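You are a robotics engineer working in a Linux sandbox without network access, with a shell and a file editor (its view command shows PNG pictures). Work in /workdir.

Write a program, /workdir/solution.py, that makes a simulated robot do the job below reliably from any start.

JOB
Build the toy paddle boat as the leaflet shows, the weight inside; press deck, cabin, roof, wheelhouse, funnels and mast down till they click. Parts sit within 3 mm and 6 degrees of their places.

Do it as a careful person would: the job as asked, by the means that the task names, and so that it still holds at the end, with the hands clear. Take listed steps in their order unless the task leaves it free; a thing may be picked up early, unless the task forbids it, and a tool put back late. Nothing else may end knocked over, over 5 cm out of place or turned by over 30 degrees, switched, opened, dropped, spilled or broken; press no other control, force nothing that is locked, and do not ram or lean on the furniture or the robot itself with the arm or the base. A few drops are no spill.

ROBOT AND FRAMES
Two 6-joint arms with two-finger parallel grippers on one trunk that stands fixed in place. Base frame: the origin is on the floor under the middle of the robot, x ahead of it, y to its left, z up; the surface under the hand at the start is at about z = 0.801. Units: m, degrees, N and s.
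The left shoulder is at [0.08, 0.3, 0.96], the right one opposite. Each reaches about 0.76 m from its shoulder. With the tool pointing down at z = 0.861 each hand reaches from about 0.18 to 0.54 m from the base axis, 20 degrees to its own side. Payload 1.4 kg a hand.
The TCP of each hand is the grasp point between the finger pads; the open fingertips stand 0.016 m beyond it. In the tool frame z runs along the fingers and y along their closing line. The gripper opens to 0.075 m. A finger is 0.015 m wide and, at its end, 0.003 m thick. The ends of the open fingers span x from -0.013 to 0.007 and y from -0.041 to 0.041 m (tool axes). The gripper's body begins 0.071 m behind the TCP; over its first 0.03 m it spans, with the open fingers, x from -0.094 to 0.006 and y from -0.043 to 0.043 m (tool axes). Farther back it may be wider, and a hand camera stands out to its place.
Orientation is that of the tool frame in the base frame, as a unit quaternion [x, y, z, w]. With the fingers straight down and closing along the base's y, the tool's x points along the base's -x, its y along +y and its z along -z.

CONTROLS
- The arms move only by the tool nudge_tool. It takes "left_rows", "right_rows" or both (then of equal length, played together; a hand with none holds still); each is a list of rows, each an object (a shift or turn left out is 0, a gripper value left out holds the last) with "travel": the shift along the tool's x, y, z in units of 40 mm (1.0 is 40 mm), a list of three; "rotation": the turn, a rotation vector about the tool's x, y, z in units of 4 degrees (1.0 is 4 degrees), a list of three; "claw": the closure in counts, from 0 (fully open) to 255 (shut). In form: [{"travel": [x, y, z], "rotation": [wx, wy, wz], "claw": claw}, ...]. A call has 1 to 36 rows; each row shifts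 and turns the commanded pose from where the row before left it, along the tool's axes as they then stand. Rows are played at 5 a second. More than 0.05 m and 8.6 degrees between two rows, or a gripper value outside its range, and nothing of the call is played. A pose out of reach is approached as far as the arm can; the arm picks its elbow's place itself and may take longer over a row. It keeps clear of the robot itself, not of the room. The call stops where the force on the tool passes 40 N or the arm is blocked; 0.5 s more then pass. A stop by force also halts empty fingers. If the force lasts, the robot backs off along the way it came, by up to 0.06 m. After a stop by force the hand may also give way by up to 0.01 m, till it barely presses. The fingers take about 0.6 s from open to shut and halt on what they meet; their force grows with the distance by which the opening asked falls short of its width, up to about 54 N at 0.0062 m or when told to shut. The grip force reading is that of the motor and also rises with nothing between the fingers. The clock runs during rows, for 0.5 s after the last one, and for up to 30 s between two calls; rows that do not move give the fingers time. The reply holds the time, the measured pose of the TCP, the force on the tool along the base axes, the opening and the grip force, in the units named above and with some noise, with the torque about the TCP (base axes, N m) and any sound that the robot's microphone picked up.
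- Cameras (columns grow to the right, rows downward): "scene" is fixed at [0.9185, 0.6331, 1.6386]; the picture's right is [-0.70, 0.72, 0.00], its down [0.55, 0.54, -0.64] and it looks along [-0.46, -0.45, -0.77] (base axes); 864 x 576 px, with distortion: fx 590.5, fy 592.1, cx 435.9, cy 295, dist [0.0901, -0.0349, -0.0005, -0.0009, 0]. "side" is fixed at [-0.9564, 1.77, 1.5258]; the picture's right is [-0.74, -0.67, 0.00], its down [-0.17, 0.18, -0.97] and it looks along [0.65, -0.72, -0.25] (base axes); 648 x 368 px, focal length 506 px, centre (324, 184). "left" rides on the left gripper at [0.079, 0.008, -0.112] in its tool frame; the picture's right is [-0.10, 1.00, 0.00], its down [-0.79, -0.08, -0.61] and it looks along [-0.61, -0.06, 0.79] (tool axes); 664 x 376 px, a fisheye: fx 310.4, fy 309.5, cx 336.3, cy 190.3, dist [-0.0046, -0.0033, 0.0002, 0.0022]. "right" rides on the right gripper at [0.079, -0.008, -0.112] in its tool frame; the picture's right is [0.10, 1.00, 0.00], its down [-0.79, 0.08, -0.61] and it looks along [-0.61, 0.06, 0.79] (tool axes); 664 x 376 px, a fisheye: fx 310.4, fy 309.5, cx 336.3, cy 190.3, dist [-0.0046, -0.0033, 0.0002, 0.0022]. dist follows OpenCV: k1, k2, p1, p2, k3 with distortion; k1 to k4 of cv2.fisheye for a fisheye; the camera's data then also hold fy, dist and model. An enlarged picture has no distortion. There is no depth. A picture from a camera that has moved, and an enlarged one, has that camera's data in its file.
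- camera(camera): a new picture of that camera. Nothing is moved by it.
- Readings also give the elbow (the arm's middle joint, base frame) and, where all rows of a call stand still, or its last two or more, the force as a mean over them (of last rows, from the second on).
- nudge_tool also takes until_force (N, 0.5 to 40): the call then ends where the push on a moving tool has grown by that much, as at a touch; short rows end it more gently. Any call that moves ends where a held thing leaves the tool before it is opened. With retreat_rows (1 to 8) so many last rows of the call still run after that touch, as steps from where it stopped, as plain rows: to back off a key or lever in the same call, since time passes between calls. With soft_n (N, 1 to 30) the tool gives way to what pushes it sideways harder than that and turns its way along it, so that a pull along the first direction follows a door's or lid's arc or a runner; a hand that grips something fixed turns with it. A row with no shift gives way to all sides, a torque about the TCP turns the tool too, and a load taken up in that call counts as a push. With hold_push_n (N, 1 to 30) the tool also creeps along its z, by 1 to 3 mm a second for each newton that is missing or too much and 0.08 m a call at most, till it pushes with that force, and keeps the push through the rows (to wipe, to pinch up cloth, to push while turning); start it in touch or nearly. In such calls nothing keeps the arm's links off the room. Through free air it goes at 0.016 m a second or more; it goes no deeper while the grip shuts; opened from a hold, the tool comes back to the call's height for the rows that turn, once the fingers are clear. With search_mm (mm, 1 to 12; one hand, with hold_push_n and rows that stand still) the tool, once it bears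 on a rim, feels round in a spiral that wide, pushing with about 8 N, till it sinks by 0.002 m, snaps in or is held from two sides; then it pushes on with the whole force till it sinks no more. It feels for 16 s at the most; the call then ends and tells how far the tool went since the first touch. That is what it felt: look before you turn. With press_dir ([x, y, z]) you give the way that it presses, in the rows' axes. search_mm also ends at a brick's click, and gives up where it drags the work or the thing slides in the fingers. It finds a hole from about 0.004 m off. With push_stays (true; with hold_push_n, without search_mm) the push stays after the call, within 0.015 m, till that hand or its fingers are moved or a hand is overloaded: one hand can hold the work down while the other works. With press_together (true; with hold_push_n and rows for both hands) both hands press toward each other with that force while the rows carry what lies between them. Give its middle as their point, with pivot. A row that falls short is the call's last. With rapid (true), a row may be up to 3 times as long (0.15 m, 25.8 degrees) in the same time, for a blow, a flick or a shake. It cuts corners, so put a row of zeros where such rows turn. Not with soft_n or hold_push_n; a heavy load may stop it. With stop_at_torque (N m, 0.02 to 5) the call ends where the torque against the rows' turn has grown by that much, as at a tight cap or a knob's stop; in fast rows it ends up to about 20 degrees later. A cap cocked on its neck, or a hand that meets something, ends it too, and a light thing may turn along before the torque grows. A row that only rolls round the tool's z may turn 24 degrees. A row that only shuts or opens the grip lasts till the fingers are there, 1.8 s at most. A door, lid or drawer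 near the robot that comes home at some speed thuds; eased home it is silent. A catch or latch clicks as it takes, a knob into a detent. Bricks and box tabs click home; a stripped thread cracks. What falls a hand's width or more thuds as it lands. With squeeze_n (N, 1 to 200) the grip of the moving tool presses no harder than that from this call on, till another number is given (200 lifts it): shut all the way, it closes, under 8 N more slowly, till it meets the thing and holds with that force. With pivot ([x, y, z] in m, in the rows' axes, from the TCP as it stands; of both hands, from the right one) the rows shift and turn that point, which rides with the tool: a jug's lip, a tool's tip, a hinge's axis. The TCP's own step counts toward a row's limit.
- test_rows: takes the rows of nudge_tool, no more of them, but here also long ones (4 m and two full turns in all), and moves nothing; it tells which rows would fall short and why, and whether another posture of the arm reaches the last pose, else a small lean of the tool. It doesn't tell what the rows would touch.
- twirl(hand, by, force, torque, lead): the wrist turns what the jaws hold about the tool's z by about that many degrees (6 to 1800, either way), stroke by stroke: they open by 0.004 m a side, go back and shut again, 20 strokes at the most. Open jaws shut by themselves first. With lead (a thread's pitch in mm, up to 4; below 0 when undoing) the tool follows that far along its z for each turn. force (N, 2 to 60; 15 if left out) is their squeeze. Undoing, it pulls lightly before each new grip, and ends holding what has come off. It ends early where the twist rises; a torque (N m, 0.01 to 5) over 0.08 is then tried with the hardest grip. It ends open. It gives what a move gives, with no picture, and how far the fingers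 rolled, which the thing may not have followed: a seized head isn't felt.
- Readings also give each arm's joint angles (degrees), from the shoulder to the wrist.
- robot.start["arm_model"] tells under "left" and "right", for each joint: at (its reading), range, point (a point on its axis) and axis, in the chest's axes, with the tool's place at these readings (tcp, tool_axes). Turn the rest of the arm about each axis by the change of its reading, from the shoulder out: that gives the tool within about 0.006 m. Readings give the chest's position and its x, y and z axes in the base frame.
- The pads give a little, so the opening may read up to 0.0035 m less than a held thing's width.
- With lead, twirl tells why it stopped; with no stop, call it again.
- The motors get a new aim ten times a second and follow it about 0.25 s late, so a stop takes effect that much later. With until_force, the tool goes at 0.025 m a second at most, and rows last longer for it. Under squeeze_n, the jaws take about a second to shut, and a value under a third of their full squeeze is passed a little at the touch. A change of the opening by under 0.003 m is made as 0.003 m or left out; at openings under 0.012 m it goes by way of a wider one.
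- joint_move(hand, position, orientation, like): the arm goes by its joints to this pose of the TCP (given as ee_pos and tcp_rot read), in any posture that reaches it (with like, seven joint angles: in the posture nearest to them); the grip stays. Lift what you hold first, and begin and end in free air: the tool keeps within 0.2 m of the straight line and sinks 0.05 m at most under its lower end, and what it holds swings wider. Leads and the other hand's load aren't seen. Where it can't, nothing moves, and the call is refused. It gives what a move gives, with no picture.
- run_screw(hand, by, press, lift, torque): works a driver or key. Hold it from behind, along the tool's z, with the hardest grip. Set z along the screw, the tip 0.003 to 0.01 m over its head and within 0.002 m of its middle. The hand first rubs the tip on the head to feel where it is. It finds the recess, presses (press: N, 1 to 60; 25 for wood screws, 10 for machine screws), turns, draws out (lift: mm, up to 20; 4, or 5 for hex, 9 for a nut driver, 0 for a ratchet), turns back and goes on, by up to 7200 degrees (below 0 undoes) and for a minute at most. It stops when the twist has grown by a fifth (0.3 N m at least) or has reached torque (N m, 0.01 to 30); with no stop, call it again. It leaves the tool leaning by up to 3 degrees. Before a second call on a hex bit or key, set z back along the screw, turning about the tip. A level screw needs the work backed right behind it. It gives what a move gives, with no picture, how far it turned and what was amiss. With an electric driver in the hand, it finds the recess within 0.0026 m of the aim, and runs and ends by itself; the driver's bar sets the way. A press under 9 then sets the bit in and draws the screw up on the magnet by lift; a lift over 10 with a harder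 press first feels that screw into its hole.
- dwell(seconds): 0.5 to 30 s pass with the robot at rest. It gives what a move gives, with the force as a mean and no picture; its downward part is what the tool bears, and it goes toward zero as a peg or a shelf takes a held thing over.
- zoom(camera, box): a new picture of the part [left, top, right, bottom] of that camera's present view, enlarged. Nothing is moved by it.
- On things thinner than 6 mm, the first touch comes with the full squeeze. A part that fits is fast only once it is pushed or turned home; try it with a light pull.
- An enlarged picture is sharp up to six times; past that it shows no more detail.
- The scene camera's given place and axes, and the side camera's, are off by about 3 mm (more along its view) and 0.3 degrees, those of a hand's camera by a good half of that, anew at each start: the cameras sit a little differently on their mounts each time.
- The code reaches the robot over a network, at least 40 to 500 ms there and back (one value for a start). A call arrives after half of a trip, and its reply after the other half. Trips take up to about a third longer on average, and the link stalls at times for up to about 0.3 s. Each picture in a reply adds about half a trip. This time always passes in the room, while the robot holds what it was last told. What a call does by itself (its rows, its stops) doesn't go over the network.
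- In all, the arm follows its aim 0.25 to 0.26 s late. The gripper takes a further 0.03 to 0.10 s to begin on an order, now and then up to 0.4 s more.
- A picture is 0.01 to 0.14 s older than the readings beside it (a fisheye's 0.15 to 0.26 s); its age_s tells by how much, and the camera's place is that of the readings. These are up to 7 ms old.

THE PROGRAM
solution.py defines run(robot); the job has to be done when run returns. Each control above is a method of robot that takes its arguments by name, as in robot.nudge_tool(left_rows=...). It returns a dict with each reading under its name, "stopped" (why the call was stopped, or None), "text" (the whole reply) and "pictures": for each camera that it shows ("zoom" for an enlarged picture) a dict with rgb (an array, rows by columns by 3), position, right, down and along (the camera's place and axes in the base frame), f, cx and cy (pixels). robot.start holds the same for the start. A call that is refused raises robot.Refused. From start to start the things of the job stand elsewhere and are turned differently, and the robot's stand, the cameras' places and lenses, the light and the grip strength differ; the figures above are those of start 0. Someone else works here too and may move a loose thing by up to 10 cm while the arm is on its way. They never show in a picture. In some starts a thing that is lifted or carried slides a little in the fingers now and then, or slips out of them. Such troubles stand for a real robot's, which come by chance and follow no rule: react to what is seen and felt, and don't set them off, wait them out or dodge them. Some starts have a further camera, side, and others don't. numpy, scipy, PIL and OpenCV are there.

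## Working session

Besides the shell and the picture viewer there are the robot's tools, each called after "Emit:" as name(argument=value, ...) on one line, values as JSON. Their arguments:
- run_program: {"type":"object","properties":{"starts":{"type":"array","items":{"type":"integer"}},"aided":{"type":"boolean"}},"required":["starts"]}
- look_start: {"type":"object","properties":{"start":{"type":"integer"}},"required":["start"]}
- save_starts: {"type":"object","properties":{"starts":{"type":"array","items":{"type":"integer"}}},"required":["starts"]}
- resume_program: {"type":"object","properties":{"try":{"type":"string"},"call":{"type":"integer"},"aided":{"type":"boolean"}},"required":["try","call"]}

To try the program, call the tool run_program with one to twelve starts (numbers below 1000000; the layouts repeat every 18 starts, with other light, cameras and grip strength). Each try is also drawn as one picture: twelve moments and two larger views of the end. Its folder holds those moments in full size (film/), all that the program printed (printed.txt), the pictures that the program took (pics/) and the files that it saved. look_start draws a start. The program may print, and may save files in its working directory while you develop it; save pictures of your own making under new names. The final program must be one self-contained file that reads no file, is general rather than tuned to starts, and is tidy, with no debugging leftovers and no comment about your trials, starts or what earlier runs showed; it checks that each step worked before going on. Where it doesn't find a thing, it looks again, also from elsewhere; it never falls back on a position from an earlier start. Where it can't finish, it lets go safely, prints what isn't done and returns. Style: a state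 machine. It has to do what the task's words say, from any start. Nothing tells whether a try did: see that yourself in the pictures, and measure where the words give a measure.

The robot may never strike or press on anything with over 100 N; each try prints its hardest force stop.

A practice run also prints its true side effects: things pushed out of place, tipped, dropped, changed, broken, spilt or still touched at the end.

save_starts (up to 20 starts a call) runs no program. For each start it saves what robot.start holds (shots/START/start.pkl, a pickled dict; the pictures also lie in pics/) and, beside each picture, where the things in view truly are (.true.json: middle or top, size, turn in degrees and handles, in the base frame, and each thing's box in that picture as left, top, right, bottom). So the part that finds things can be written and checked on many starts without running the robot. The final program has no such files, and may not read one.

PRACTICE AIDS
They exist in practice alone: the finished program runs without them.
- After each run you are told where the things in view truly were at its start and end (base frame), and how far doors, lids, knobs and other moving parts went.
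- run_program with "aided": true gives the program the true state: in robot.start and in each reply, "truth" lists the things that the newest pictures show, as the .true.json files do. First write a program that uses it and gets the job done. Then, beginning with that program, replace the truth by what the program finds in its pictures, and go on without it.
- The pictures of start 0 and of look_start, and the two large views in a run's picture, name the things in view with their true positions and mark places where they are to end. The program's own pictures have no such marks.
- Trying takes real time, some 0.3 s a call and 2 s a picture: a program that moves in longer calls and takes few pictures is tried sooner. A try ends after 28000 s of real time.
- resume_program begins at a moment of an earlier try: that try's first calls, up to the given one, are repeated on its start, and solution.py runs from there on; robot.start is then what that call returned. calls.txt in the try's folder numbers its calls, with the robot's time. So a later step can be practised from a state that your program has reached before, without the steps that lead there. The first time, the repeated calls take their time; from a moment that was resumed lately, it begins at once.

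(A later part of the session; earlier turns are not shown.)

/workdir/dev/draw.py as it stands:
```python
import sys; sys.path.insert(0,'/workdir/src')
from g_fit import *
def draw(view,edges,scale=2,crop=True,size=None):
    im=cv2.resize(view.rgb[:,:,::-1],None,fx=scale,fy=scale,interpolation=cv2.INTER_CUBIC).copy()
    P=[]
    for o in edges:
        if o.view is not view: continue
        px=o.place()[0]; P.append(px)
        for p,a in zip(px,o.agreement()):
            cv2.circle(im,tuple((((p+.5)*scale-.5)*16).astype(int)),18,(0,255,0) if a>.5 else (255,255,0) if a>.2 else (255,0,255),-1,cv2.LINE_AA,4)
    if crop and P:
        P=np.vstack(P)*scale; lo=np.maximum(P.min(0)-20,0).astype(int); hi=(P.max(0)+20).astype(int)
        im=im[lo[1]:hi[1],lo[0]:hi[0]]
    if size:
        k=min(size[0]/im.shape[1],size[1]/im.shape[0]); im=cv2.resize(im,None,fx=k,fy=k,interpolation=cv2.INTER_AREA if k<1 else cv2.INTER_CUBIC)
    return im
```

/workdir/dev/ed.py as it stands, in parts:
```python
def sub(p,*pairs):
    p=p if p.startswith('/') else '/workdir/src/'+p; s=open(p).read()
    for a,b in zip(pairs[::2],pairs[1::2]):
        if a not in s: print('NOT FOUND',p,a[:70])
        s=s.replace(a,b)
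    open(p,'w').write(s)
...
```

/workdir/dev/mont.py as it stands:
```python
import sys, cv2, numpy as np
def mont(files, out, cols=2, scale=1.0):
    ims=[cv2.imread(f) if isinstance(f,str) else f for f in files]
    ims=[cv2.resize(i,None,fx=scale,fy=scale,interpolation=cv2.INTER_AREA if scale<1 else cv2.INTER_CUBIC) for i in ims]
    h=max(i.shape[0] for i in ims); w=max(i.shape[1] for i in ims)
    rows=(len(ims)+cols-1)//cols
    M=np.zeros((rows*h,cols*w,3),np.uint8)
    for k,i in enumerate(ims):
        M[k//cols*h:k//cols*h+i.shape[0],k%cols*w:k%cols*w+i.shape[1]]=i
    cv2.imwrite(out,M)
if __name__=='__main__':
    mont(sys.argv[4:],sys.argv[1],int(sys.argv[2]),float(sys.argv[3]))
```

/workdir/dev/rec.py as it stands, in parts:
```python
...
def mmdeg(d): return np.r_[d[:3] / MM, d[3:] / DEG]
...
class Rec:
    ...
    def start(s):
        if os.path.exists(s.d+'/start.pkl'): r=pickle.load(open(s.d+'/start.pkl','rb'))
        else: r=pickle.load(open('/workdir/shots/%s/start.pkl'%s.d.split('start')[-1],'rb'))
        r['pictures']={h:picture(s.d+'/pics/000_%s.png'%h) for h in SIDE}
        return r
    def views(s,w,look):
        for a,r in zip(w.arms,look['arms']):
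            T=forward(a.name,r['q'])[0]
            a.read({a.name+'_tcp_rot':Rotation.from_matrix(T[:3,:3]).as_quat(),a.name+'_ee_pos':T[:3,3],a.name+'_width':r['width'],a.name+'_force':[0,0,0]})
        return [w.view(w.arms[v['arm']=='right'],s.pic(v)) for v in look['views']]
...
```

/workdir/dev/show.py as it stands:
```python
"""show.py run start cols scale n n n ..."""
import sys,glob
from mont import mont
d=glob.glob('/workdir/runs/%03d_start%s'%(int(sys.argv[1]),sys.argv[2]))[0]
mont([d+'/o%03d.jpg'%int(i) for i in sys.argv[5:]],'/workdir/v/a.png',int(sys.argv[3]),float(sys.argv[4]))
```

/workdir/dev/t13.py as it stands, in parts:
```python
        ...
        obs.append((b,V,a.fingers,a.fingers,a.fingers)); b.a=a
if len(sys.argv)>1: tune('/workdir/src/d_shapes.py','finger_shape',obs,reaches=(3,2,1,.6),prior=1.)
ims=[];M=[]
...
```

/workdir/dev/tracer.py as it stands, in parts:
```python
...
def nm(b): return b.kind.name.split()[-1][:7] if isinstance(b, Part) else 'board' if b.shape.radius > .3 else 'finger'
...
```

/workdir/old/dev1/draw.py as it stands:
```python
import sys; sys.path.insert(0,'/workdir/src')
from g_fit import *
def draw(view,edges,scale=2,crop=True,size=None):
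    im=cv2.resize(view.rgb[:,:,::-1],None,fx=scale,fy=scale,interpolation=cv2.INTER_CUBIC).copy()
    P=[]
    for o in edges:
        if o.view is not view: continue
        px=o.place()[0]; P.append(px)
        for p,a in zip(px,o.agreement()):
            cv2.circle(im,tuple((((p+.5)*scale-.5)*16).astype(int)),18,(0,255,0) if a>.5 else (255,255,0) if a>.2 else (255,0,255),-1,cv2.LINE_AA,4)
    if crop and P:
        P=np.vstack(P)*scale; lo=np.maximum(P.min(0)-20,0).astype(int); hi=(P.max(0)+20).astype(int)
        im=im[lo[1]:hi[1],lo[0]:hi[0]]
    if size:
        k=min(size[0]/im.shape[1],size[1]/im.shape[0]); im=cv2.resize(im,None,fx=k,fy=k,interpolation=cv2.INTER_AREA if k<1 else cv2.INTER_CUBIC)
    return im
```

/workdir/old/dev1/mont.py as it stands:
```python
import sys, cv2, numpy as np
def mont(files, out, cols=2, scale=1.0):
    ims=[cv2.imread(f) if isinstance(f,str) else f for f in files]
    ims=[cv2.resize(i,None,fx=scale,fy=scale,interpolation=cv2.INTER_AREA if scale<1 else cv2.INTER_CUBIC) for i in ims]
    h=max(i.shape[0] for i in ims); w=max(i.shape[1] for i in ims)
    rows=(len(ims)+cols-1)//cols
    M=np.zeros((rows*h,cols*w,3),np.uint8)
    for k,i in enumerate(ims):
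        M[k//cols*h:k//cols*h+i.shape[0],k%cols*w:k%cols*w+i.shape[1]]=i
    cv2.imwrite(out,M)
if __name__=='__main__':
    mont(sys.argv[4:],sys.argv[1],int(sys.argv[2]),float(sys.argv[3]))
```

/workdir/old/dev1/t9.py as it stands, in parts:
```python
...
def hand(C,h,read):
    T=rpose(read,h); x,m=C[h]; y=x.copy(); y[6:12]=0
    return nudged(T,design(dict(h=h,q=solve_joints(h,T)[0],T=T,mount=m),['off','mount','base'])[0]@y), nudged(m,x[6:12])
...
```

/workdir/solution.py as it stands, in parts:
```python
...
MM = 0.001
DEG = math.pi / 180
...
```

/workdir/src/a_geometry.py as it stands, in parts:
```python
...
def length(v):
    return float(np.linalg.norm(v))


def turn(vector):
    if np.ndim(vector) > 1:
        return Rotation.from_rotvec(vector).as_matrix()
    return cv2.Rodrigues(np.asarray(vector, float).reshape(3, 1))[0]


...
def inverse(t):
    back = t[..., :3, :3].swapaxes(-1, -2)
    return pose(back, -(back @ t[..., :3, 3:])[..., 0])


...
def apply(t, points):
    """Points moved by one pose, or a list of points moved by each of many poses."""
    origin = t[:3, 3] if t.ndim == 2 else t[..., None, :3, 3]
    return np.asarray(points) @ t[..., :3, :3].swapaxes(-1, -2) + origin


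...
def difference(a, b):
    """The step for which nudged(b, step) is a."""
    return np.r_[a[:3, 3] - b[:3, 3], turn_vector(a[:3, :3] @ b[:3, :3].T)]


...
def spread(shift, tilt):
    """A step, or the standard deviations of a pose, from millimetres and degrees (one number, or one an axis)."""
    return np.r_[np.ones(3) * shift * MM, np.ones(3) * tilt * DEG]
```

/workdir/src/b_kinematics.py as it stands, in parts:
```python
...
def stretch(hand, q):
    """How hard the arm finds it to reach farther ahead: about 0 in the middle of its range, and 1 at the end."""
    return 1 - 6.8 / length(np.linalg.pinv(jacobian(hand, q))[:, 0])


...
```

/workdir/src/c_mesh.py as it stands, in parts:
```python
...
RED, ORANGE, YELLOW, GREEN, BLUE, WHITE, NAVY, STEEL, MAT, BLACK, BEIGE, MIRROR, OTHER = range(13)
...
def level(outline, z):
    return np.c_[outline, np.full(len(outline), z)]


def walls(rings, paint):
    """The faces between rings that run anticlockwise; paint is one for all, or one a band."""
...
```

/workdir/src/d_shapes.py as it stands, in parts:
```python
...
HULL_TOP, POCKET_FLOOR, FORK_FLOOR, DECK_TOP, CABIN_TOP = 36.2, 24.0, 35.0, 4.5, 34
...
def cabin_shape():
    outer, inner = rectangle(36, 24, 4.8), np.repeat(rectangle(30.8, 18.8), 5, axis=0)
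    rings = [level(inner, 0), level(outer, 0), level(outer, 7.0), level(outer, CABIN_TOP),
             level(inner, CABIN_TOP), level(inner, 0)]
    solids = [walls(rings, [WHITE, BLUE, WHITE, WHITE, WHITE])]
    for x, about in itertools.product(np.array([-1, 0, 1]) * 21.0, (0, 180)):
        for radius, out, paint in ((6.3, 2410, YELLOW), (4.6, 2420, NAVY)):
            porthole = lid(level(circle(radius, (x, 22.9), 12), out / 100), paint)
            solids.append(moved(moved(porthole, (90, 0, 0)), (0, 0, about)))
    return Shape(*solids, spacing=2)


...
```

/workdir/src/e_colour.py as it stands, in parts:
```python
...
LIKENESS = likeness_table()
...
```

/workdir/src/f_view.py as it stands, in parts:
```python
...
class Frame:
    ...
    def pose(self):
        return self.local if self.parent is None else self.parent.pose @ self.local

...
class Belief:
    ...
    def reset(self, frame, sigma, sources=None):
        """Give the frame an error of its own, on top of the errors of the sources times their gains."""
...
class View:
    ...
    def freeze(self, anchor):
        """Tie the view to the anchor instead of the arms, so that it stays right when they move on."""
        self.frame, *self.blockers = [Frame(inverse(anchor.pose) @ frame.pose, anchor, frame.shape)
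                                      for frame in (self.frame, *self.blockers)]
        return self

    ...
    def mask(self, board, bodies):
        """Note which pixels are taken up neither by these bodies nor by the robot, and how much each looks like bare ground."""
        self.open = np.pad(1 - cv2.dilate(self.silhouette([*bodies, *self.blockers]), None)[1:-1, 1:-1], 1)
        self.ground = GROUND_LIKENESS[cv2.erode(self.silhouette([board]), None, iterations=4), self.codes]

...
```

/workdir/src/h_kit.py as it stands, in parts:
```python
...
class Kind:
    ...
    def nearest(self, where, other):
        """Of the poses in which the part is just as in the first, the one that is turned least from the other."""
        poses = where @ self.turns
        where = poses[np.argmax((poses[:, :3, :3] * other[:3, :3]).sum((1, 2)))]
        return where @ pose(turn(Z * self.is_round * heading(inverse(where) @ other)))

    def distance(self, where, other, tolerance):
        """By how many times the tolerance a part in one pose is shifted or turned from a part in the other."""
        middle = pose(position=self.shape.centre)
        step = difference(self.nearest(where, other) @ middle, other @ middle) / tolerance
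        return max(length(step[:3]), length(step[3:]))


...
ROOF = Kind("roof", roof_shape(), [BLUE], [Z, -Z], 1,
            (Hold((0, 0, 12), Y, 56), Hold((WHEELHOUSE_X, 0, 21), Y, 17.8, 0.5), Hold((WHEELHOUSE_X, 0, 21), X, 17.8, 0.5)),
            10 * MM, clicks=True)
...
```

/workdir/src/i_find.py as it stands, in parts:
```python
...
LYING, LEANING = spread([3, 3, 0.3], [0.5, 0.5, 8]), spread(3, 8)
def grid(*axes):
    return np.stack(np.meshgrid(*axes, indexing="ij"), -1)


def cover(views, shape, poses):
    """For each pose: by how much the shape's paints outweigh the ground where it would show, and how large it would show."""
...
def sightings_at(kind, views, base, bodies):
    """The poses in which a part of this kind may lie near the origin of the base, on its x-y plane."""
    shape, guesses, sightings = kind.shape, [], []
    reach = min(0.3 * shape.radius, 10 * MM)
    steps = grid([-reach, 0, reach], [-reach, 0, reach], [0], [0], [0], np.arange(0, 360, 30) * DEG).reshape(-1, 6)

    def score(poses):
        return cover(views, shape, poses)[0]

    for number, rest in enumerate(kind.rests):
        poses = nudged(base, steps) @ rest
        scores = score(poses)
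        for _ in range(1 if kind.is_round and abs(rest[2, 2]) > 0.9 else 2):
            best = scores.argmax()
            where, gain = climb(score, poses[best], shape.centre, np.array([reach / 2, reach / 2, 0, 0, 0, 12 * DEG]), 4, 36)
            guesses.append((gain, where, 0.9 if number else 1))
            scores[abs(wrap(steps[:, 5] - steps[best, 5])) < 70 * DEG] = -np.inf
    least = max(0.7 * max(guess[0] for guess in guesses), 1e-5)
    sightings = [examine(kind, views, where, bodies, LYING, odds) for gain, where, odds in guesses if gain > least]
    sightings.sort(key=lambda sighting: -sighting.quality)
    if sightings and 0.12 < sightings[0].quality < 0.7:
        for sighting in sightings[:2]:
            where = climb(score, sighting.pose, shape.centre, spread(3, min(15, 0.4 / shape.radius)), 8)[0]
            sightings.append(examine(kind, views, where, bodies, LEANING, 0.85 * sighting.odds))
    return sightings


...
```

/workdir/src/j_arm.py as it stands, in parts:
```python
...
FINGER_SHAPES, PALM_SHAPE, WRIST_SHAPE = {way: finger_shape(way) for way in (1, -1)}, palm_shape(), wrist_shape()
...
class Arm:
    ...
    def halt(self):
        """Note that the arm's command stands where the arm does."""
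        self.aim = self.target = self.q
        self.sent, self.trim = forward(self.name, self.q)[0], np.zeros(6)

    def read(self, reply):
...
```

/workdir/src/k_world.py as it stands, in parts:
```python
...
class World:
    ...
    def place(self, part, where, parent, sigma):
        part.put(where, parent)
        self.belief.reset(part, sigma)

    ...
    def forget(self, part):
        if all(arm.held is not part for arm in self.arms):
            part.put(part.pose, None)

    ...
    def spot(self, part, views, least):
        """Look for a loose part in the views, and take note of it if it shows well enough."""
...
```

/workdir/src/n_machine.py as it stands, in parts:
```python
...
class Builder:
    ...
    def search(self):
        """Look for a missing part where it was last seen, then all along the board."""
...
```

```bash
cd /workdir && cat > /tmp/s.py <<'E'
import re,glob,collections,numpy as np
D=collections.defaultdict(list)
for f in sorted(glob.glob('/workdir/runs/02[01]_*/out.txt')):
    for l in open(f):
        if ' look ' in l:
            for n,a,c in re.findall(r'(\w+) (\d\.\d\d)/(\d+)',l):
                c=int(c); D[n,0 if c==0 else 1 if c<=20 else 2 if c<=50 else 3].append(float(a))
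for n in sorted({k[0] for k in D}):
    print('%8s'%n,' | '.join('%4d '%len(D[n,k])+' '.join('%.2f'%x for x in np.percentile(D[n,k] or [0],[2,10,50])) for k in range(4)))
E
python /tmp/s.py; cd dev; python show.py 21 34 2 0.8 26 27 28 29
```

```text
   board  379 0.47 0.58 0.75 |  212 0.28 0.47 0.64 |  361 0.43 0.64 0.76 |  463 0.57 0.69 0.78
   cabin  216 0.03 0.17 0.53 |   37 0.07 0.12 0.42 |  111 0.08 0.09 0.18 |  438 0.13 0.23 0.48
    deck  188 0.01 0.26 0.76 |   39 0.32 0.53 0.77 |  159 0.60 0.70 0.83 |  713 0.50 0.76 0.86
    flag  159 0.01 0.30 0.72 |   25 0.19 0.31 0.54 |   66 0.33 0.66 0.79 |  219 0.67 0.73 0.85
  funnel  482 0.10 0.39 0.57 |   93 0.08 0.19 0.42 |  154 0.13 0.39 0.60 |  699 0.36 0.50 0.62
    hull  141 0.05 0.34 0.61 |  135 0.15 0.36 0.56 |  344 0.14 0.35 0.60 |  502 0.40 0.49 0.68
    mast  326 0.24 0.53 0.76 |   16 0.10 0.30 0.59 |   49 0.37 0.50 0.73 |  260 0.23 0.56 0.79
    ring  105 0.17 0.24 0.47 |   37 0.08 0.29 0.47 |   56 0.10 0.36 0.54 |  543 0.33 0.42 0.55
    roof  237 0.05 0.30 0.76 |   40 0.17 0.26 0.62 |  208 0.18 0.35 0.61 |  342 0.44 0.53 0.74
  weight   22 0.05 0.15 0.51 |   11 0.03 0.05 0.28 |    9 0.01 0.03 0.46 |  177 0.42 0.48 0.72
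   wheel  251 0.30 0.57 0.75 |   63 0.05 0.28 0.54 |  107 0.43 0.56 0.71 |  330 0.58 0.67 0.78
 wheelho  188 0.25 0.46 0.64 |   19 0.13 0.41 0.61 |   89 0.39 0.50 0.70 |  541 0.38 0.49 0.64
```

View /workdir/v/a.png

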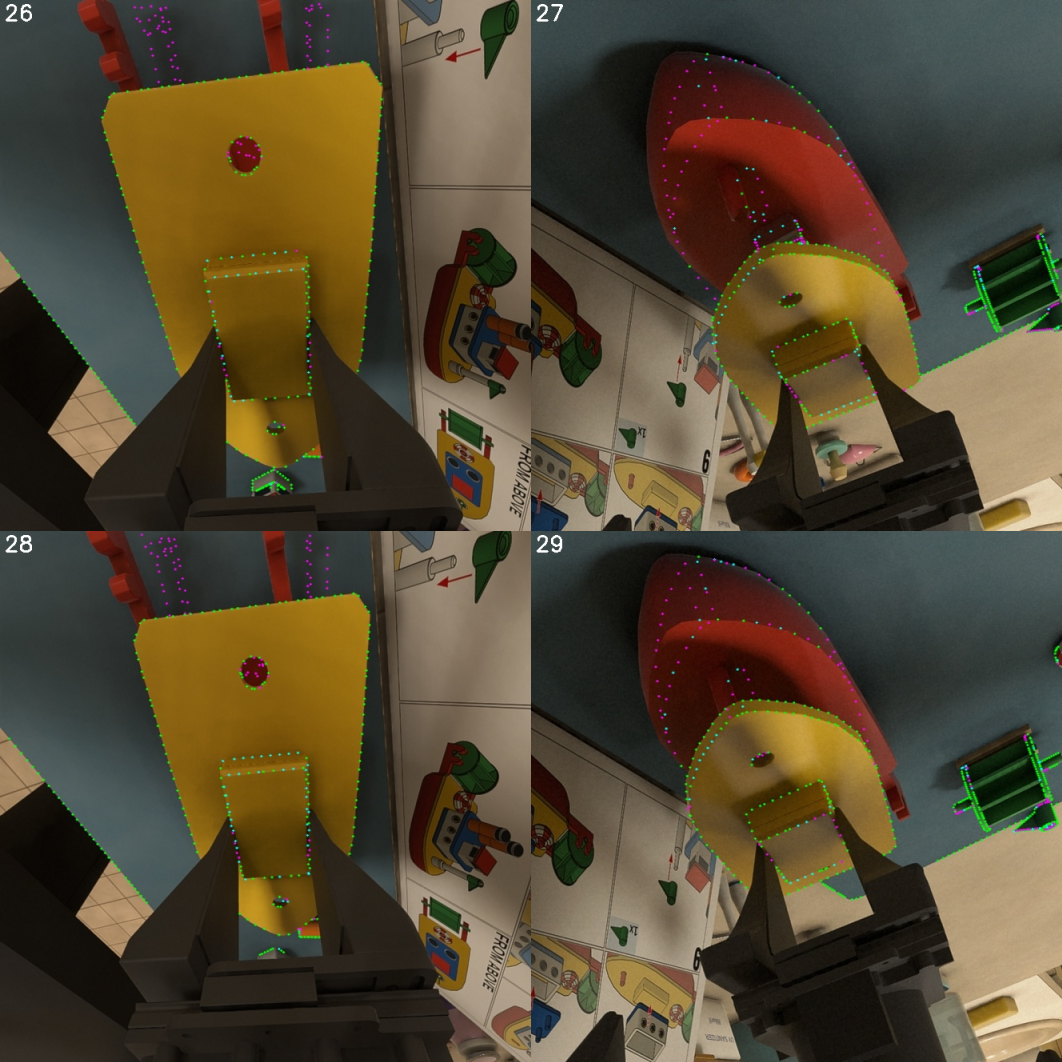

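```bash
cd /workdir && for s in 33 30 22; do dev/lg 21 $s "FETCH cabin" " move | aim | travel |opening" | sed -n '1,/CHECKED cabin/p' | grep -E "look|spot|amiss|SETB|FETCH|CHECKED" | sed -E 's/look.*(cabin [0-9./]+).*/\1/' | cut -c1-100| tr '\n' ';'; echo; echo; done
```

```text
 298 c163 p52 FETCH cabin; 311 c167 p52 amiss [('cabin', (0.01))]; 311 c167 p52 amiss [('cabin', (0.01))]; 311 c167 p53 look board 0.70/22 wheel 0.59/10 wheelho 0.65/53; 311 c167 p53 spot cabin ('0.35', ([ -26.6, -262.2, 0 ]), ([-0., 0., 1.])); 313 c168 p53 FETCH cabin; 316 c170 p53 amiss [('cabin', (0.32))]; 316 c170 p54 cabin 0.32/110; 316 c170 p54 spot cabin ('0.28', ([ -2.8, -264.7, 0 ]), ([ 0., -0., 1.])); 321 c173 p54 amiss [('cabin', (0.31))]; 321 c173 p55 cabin 0.31/109; 321 c173 p55 spot cabin ('0.29', ([ -2.9, -265 , 0 ]), ([ 0., -0., 1.])); 328 c177 p55 SETBACK something keeps the hand from the cabin; 332 c179 p55 FETCH cabin; 334 c181 p55 amiss [('cabin', (0.26))]; 334 c181 p56 cabin 0.26/85; 334 c181 p56 spot cabin ('0.34', ([ 117 , -101.8, 26.8]), ([ 0., 1., -0.])); 341 c184 p57 look board 0.66/59 hull 0.43/79 deck 0.62/56 ring 0.64/67 wheel 0.73/83 roof 0.83/0 wh; 341 c184 p57 spot cabin ('0.69', ([ -15.5, -276 , 0 ]), ([0., 0., 1.])); 341 c184 p57 FETCH cabin; 344 c186 p58 cabin 0.91/118; 349 c189 p59 cabin 0.90/118; 374 c198 p61 cabin 0.53/196; 378 c202 p63 cabin 0.59/196; 383 c206 p65 cabin 0.57/194; 398 c219 p67 cabin 0.59/210; 398 c219 p67 CHECKED cabin True 0.59 [-0.1 -0.1 0.1 0 -0.2 -0.2] ('true', [([ 12 , 0.3, 30 , -180 ,;

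 228 c143 p51 FETCH cabin; 236 c146 p52 cabin 0.86/120; 240 c149 p53 cabin 0.91/117; 263 c158 p55 cabin 0.51/180; 267 c162 p57 cabin 0.45/195; 270 c166 p59 cabin 0.51/193; 283 c179 p61 cabin 0.57/165; 283 c179 p61 CHECKED cabin True 0.57 [ 0 0.1 0.3 -0.1 -0 0.3] ('true', [([12 , 0.2, 30 , 0 , 0 ])]);

 290 c163 p59 FETCH cabin; 299 c166 p60 cabin 0.93/120; 303 c169 p61 cabin 0.92/118; 326 c178 p63 cabin 0.44/183; 330 c182 p65 cabin 0.48/187; 333 c186 p67 cabin 0.49/192; 348 c200 p69 cabin 0.49/199; 348 c200 p69 CHECKED cabin True 0.49 [ 0 0.1 0.2 -0.3 -0.2 0.3] ('true', [([12 , 0.6, 31 , 0 , 0 ]);
```

```bash
cd /workdir/dev; python show.py 21 33 3 0.7 53 54 55 57 62 63
```

```text
(no output)
```

View /workdir/v/a.png

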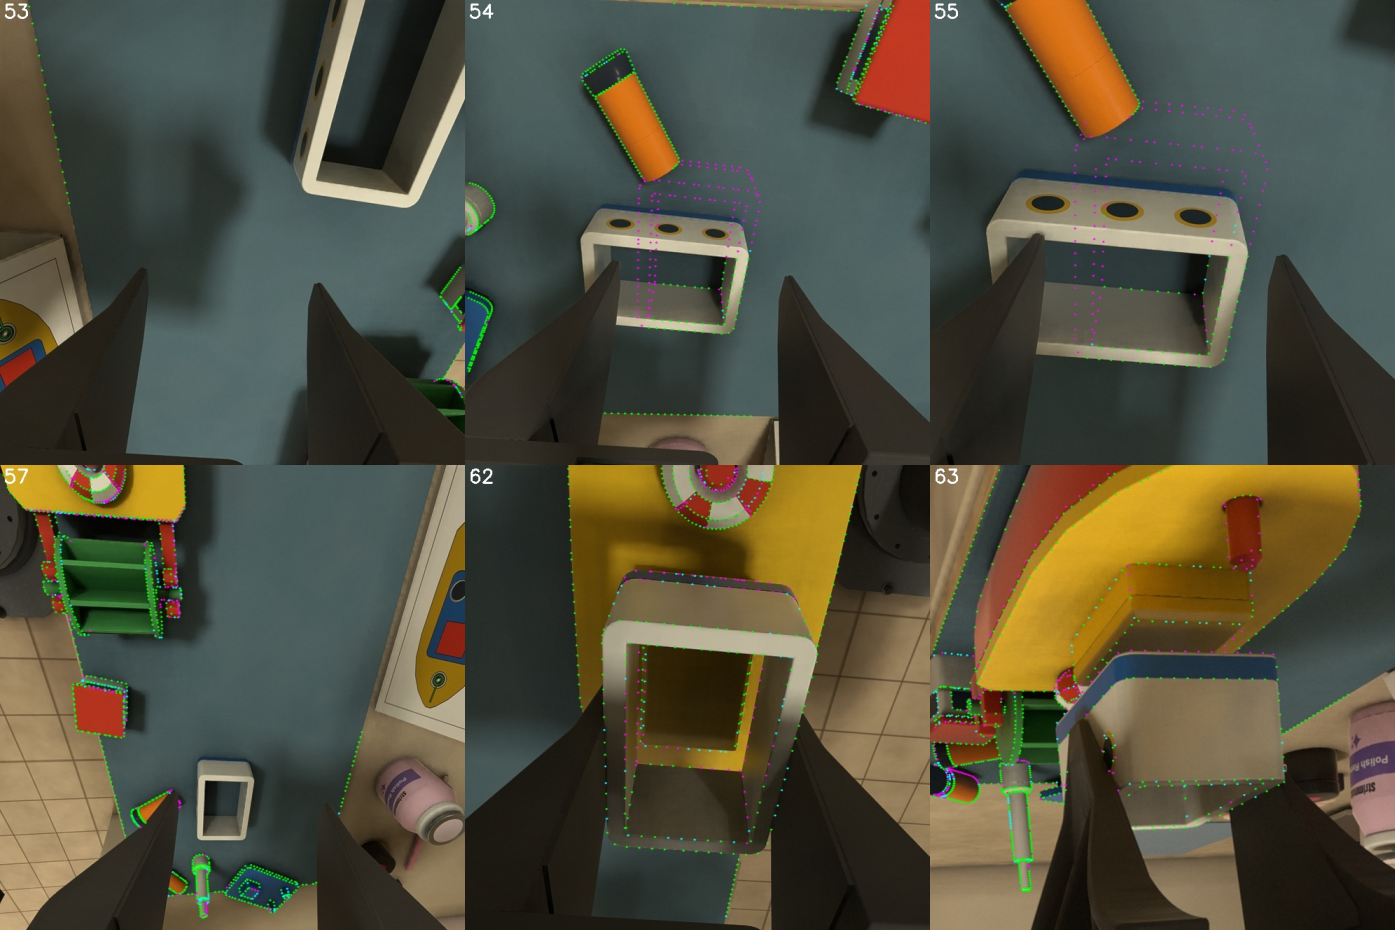

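```bash
cd /workdir/dev; cat > rs.py <<'E'
"""restore a World from a record"""
from rec import *
def restore(R,r):
    w=World(R.start())
    for a,d in zip(w.arms,r['arms']):
        a.q,a.width=d['q'],d['width']; a.base.local,a.offsets.local,a.play.local,a.camera.local,a.hand.local=d['base'],d['offsets'],d['play'],d['camera'],d['hand']; a.stretch=stretch(a.name,a.q); a.stretch_error.local=d.get('stretch_error',np.zeros(6)); a.halt(); a.last_seen=a.q
        for way,f in zip(FINGER_SHAPES,a.fingers): f.local=pose(position=way*Y*a.width/2)
        for f in (a.base,a.offsets,a.camera): w.belief.reset(f,spread(.01,.01))
    w.board.local=r['board']; w.belief.reset(w.board,spread(.01,.01))
    for p,(nme,where,done,held) in zip(w.parts,r['parts']):
        if where is None: continue
        arm=min(w.arms,key=lambda a:length(a.hand.pose[:3,3]-where[:3,3]))
        w.place(p,where,arm.hand if held else p.support if done else w.board,spread(1,1)); p.done=done
        if held: arm.held=p
    return w
def look(R,n): return [l for l in R.looks if l['n']==n][0]
E
cat > t36.py <<'E'
from rs import *
import i_find
R=Rec(21,33); l=look(R,54); w=restore(R,l); V=[v.freeze(w.board) for v in R.views(w,l)]
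part=w.parts[5]; true=[p for p in look(R,59)['parts'] if p[0]=='cabin'][0][1]
ex=i_find.examine
def examine(kind,views,where,bodies,sigma,odds=1.0):
    s=ex(kind,views,where,bodies,sigma,odds); g,z=cover(views,kind.shape,where[None])
    print('  ex',mmdeg(difference(kind.nearest(where,true),true)).round(),'->',mmdeg(difference(kind.nearest(s.pose,true),true)).round(),'%.2f'%s.quality,g,z); return s
i_find.examine=examine
ls=i_find.likely_spots
def likely(*a):
    s=ls(*a); print([(apply(w.board.pose,x)-true[:3,3])/MM for x in s]); return s
i_find.likely_spots=likely
w.spot(part,V,.9)
print(cover(V,part.shape,true[None]), ex(part.kind,V,true,[w.board],LYING).quality)
v=V[0]; cv2.imwrite('/workdir/v/a.png',np.hstack([v.rgb[:,:,::-1],np.dstack([255*np.clip(.5+.5*(LIKENESS[WHITE,v.codes]-v.ground),0,1)*v.open]*3).astype(np.uint8)]))
E
timeout 100 python t36.py
```

```text
[array([25.23,  1.41, 15.8 ]), array([-25.8 , -26.68,  15.8 ])]
  ex [ 13.  10.  -1.   0.   0. -81.] -> [14. 10. -1. -0.  0. 90.] 0.27 [0.01] [0.08]
  ex [ 14.   9.  -1.   0.   0. -88.] -> [14. 10. -1. -0.  0. 90.] 0.28 [0.01] [0.07]
  ex [  15.    8.   33. -152.  -95.   -0.] -> [  14.   10.   33. -148. -103.   -0.] 0.11 [0.01] [0.09]
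  ex [  13.    7.   33. -152.  -95.   -0.] -> [  14.   10.   33. -147. -103.   -0.] 0.12 [0.01] [0.08]
  ex [ 10.   9.  -3.  -5.   7. -80.] -> [14. 10. -1. -0.  1. 90.] 0.25 [0.02] [0.1]
  ex [ 12.   4.  -2. -15.  -7. -87.] -> [13.  7. -0. -4.  5. 88.] 0.13 [0.02] [0.1]
  ex [-3. -9. -1.  0.  0. -7.] -> [-1. -5. -1.  0.  0. -0.] 0.39 [0.02] [0.09]
  ex [   0.   -7.   33.  -36. -176.    0.] -> [   0.    0.   33.  -32. -177.    0.] 0.31 [0.01] [0.09]
  ex [  4.  -7.  35.  57. -79. -68.] -> [  0.  -5.  35. -80. -56.  69.] 0.07 [0.01] [0.13]
  ex [ 0. -2. -1. -3.  2.  0.] -> [-0. -0. -0. -0.  0. -0.] 0.72 [0.07] [0.11]
  ex [   1.   -1.   31. -173.   23.   -8.] -> [  -0.    0.   34.  -32. -177.    0.] 0.27 [0.05] [0.11]
(array([0.06]), array([0.09])) 0.8209314811174379
```

View /workdir/v/a.png

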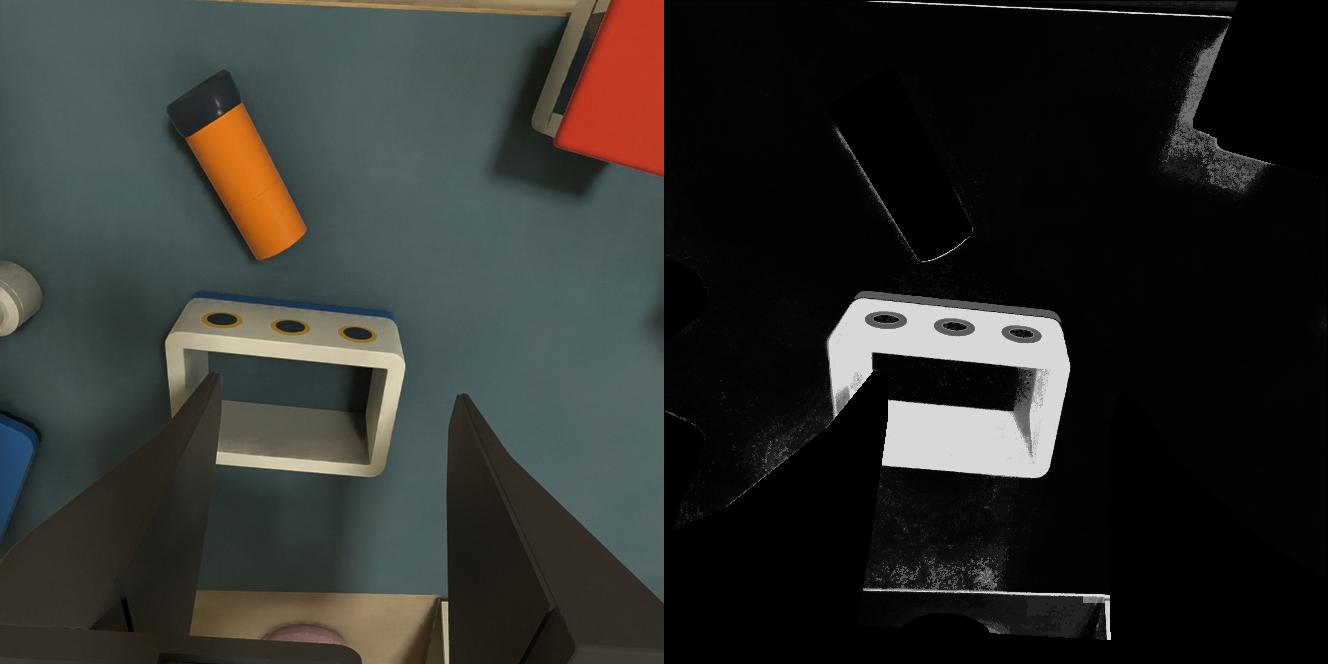

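```bash
cd /workdir/dev; cat > t37.py <<'E'
"""spotter benchmark on single recorded views: t37.py half"""
from rs import *
import re,collections
half=int(sys.argv[1]); only=sys.argv[2:] 
res=collections.defaultdict(list)
for d in sorted(glob.glob('/workdir/runs/02[01]_*'))[half::2]:
    R=Rec(d); L=open(d+'/out.txt').read().splitlines(); want=None; seen=set()
    for line in L:
        m=re.search(r'PLAN (\w+)',line)
        if m: name=m.group(1)
        if ' FETCH ' in line: want=name
        if ' look ' in line and want:
            n=int(line.split()[2][1:]); l=look(R,n); k,want=want,None
            if k in seen or only and k not in only: continue
            w=restore(R,l); V=[v.freeze(w.board) for v in R.views(w,l)]
            ps=[p for p in w.known if nm(p)==k and not p.done]
            if not ps: continue
            part=min(ps,key=lambda p:length(p.centre-V[0].eye)); true=part.pose
            if (inverse(w.board.pose)@true)[2,3]>.035: continue
            sc=[float(a) for nme,a,c in re.findall(r'(\w+) (\d\.\d\d)/(\d+)',line) if nme==k]
            if not sc or max(sc)<.5: continue
            seen.add(k); w.forget(part); t=time.process_time(); s=w.spot(part,V,0); t=time.process_time()-t
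            ok=bool(s) and part.kind.distance(part.pose,true,spread(3,8))<1
            res[k].append((ok,s.quality if s else 0,t))
            if not ok: print('FAIL',d[-11:],n,k,s and round(s.quality,2),mmdeg(difference(part.kind.nearest(part.pose,true),true)).round())
for k,r in res.items():
    r=np.array(r,float); print('%8s %d/%d  q min %.2f med %.2f  t %.2f'%(k,r[:,0].sum(),len(r),r[r[:,0]>0,1].min(),np.median(r[:,1]),r[:,2].mean()))
E
(timeout 500 python t37.py 0 > /tmp/o0 &  timeout 500 python t37.py 1 > /tmp/o1; wait); cat /tmp/o0 /tmp/o1
```

```text
FAIL /020_start0 11 hull 0.08 [  8. -11.  -1.   0.   0.  34.]
FAIL /020_start2 123 flag 0.59 [  1.   1.  -0.  -1.  -1. 155.]
FAIL /020_start8 68 cabin 0.13 [ 1.  2. 35. 90. -4. -1.]
FAIL 021_start19 11 weight 0.44 [ 12.  -0.  10.  -2. -88.  -0.]
FAIL 021_start19 52 cabin 0.41 [  1.   0.  33. -69. 166.  -0.]
FAIL 021_start19 129 flag 0.39 [  1.   1. -21. -12. 167.  19.]
FAIL 021_start31 52 cabin 0.45 [  0.   0.  34. 172.  52.   0.]
FAIL 021_start31 112 flag 0.67 [ 3. -0. -1.  0.  0. 30.]
FAIL 021_start33 88 funnel None [ 0.  0.  0.  0. -0. -0.]
FAIL 021_start39 51 cabin 0.12 [-0.  2. 35. 90.  3. -0.]
FAIL 021_start39 114 flag 0.7 [ 1.  2. -1.  1.  1. 86.]
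    hull 2/3  q min 0.82 med 0.82  t 0.06
  weight 8/9  q min 0.51 med 0.60  t 0.34
    deck 9/9  q min 0.63 med 0.74  t 0.07
    ring 8/8  q min 0.61 med 0.73  t 0.04
   wheel 9/9  q min 0.74 med 0.81  t 0.05
   cabin 5/9  q min 0.55 med 0.55  t 0.24
    roof 9/9  q min 0.56 med 0.73  t 0.09
 wheelho 9/9  q min 0.45 med 0.70  t 0.12
  funnel 8/9  q min 0.43 med 0.61  t 0.06
    mast 9/9  q min 0.76 med 0.87  t 0.04
    flag 5/9  q min 0.76 med 0.76  t 0.09
FAIL 020_start10 51 cabin 0.08 [ 98. 124.  35.  38. -84. -35.]
FAIL /020_start9 57 wheel 0.43 [ 3. -0. -4.  8. -2.  6.]
FAIL 021_start22 112 mast 0.72 [ 2. -4. -8.  6.  3.  0.]
FAIL 021_start22 124 flag 0.59 [   1.    0.   -1.    1.   -0. -167.]
FAIL 021_start25 63 cabin 0.12 [115. 153.  24.  74. -63. -68.]
FAIL 021_start25 93 funnel None [ 0.  0.  0.  0. -0.  0.]
FAIL 021_start30 82 funnel None [0. 0. 0. 0. 0. 0.]
FAIL 021_start30 117 flag 0.72 [ 0. -0. -0. -0. -0. 24.]
FAIL 021_start32 114 flag 0.76 [ 0.  0. -0.  1.  0. 11.]
  weight 9/9  q min 0.51 med 0.68  t 0.22
    deck 9/9  q min 0.71 med 0.87  t 0.05
    ring 8/8  q min 0.67 med 0.74  t 0.04
   wheel 7/8  q min 0.71 med 0.82  t 0.05
   cabin 6/8  q min 0.45 med 0.76  t 0.22
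    roof 8/8  q min 0.68 med 0.80  t 0.10
 wheelho 7/7  q min 0.60 med 0.67  t 0.11
  funnel 6/8  q min 0.57 med 0.61  t 0.07
    mast 7/8  q min 0.79 med 0.89  t 0.04
    flag 5/8  q min 0.67 med 0.75  t 0.07
    hull 1/1  q min 0.82 med 0.82  t 0.06
```

```bash
cd /workdir; cat > /tmp/e.py <<'E'
import sys; sys.path.insert(0,'/workdir/dev'); from ed import *
sub('i_find.py','''    steps = grid([-reach, 0, reach], [-reach, 0, reach], [0], [0], [0], np.arange(0, 360, 30) * DEG).reshape(-1, 6)
''','''    shifts = reach * (np.arange(-3, 4) if shape.radius > 0.04 else np.arange(-1, 2))
    steps = grid(shifts, shifts, [0], [0], [0], np.arange(0, 360, 24) * DEG).reshape(-1, 6)
''')
sub('d_shapes.py','''    rings = [level(inner, 0), level(outer, 0), level(outer, 7.0), level(outer, CABIN_TOP),
             level(inner, CABIN_TOP), level(inner, 0)]
    solids = [walls(rings, [WHITE, BLUE, WHITE, WHITE, WHITE])]''','''    rings = [level(inner, 0), *[level(outer, z) for z in (0, 1, 7, CABIN_TOP)], level(inner, CABIN_TOP), level(inner, 0)]
    solids = [walls(rings, [WHITE, WHITE, BLUE, WHITE, WHITE, WHITE])]''')
E
cat dev/ed.py; python /tmp/e.py; cd dev; (timeout 500 python t37.py 0 hull cabin deck roof wheel mast > /tmp/o0 &  timeout 500 python t37.py 1 hull cabin deck roof wheel mast > /tmp/o1; wait); cat /tmp/o0 /tmp/o1; python show.py 21 33 1 0.7 88; cp ../v/a.png ../v/b.png;  python show.py 21 25 1 0.7 93; cp ../v/a.png ../v/c.png; python show.py 21 30 1 0.7 82; python -c "
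import cv2,numpy as np
cv2.imwrite('/workdir/v/a.png',np.hstack([cv2.imread('/workdir/v/%s.png'%k) for k in 'bca']))"
```

```text
def sub(p,*pairs):
    p=p if p.startswith('/') else '/workdir/src/'+p; s=open(p).read()
    for a,b in zip(pairs[::2],pairs[1::2]):
        if a not in s: print('NOT FOUND',p,a[:70])
        s=s.replace(a,b)
    open(p,'w').write(s)
def between(p,a,b,new):
    p=p if p.startswith('/') else '/workdir/src/'+p; s=open(p).read(); i=s.index(a); j=s.index(b,i) if b else len(s)
    open(p,'w').write(s[:i]+new+s[j:])
    hull 3/3  q min 0.72 med 0.73  t 0.10
    deck 9/9  q min 0.64 med 0.74  t 0.09
   wheel 9/9  q min 0.75 med 0.82  t 0.05
   cabin 9/9  q min 0.52 med 0.70  t 0.31
    roof 9/9  q min 0.58 med 0.74  t 0.12
    mast 9/9  q min 0.76 med 0.86  t 0.08
FAIL /020_start9 57 wheel 0.43 [ 4. -0. -5.  8. -2.  6.]
FAIL 021_start22 112 mast 0.72 [ 2. -4. -8.  6.  3.  0.]
FAIL 021_start34 106 roof 0.6 [ -1.  -0.   0.  -2.   1. 180.]
    deck 9/9  q min 0.71 med 0.87  t 0.07
   wheel 7/8  q min 0.70 med 0.82  t 0.06
   cabin 8/8  q min 0.50 med 0.76  t 0.24
    roof 7/8  q min 0.68 med 0.74  t 0.13
    mast 7/8  q min 0.79 med 0.89  t 0.09
    hull 1/1  q min 0.83 med 0.83  t 0.08
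```

View /workdir/v/a.png

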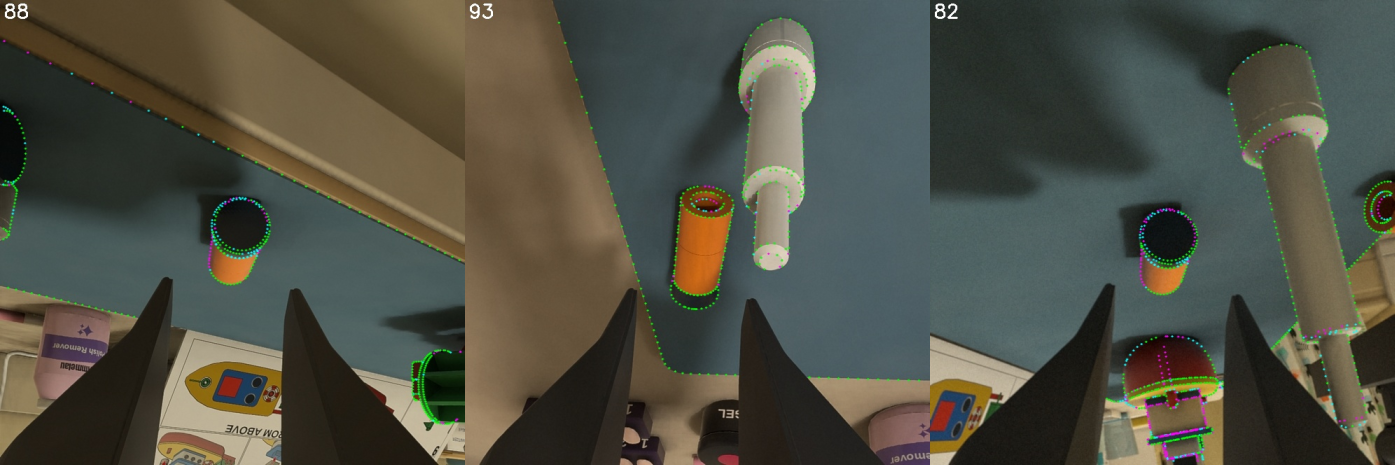

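```bash
cd /workdir/dev; cat > t38.py <<'E'
from rs import *
import re,collections
half=int(sys.argv[1])
for d in sorted(glob.glob('/workdir/runs/02[01]_*'))[half::2]:
    R=Rec(d); out=[]
    for line in open(d+'/out.txt').read().splitlines():
        if 'FIT roof' in line: break
        m=re.search(r'roof (\d\.\d\d)/(\d+)',line)
        if ' look ' in line and m and (int(m.group(2))>50 or int(line.split()[2][1:])<10):
            n=int(line.split()[2][1:]); l=look(R,n)
            w=restore(R,l); V=[v.freeze(w.board) for v in R.views(w,l)]; part=w.parts[6]
            if part.parent is not w.board: continue
            B=[w.board]+[b for b in w.known if b is not part]
            for v in V: v.mask(w.board,B[1:])
            q=[examine(ROOF,V,T,B,LYING).quality for T in (part.pose,part.pose@pose(turn(Z*math.pi)))]
            out.append('%d:%.2f/%.2f'%(n,*q))
    print(d[-7:],' '.join(out))
E
(timeout 500 python t38.py 0 > /tmp/o0 &  timeout 500 python t38.py 1 > /tmp/o1; wait); cat /tmp/o0 /tmp/o1
```

```text
_start0 5:0.83/0.60 6:0.47/0.27 7:0.94/0.63 8:0.65/0.60 73:0.84/0.59 74:0.84/0.48
_start2 6:0.28/0.37 7:0.82/0.80 8:0.72/0.56 9:0.72/0.72 14:0.69/0.59 15:0.84/0.69 49:0.63/0.44 51:0.71/0.66 53:0.71/0.68 57:0.88/0.90 58:0.78/0.60 69:0.87/0.70 70:0.85/0.66
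_start8 8:0.86/0.60 78:0.77/0.48
start19 7:0.42/0.37 8:0.64/0.49 62:0.72/0.52 63:0.79/0.49
start23 6:0.45/0.27 8:0.66/0.55 60:0.82/0.61 61:0.90/0.69
start29 7:0.90/0.62 8:0.88/0.61 69:0.79/0.68 70:0.78/0.69
start31 7:0.76/0.52 8:0.66/0.58 51:0.87/0.62 62:0.76/0.65 63:0.66/0.57
start33 7:0.82/0.57 8:0.69/0.49 56:0.76/0.63 68:0.73/0.51 69:0.75/0.49
start39 7:0.88/0.56 8:0.82/0.59 9:0.52/0.50 61:0.85/0.60 62:0.83/0.62
start10 8:0.78/0.56 9:0.78/0.58 61:0.73/0.66 62:0.82/0.68
_start6 6:0.47/0.58 7:0.98/0.74 8:0.66/0.45 92:0.71/0.58
_start9 9:0.83/0.55 67:0.86/0.59 77:0.85/0.59 78:0.92/0.53
start22 8:0.82/0.70 15:0.84/0.72 70:0.77/0.66 71:0.80/0.64
start25 8:0.83/0.74 63:0.89/0.67 73:0.87/0.59 74:0.83/0.52
start30 6:0.83/0.59 7:0.69/0.48 8:0.78/0.65 62:0.75/0.68 63:0.81/0.71
start32 7:0.94/0.68 8:0.89/0.59 60:0.86/0.64 61:0.73/0.53
start34 7:0.71/0.50 8:0.71/0.64 106:0.82/0.60 107:0.69/0.48
_start6 6:0.51/0.59 7:0.99/0.76 8:0.61/0.43 14:1.00/0.76 23:0.85/0.61 79:0.73/0.59 89:0.84/0.63 90:0.68/0.51
```

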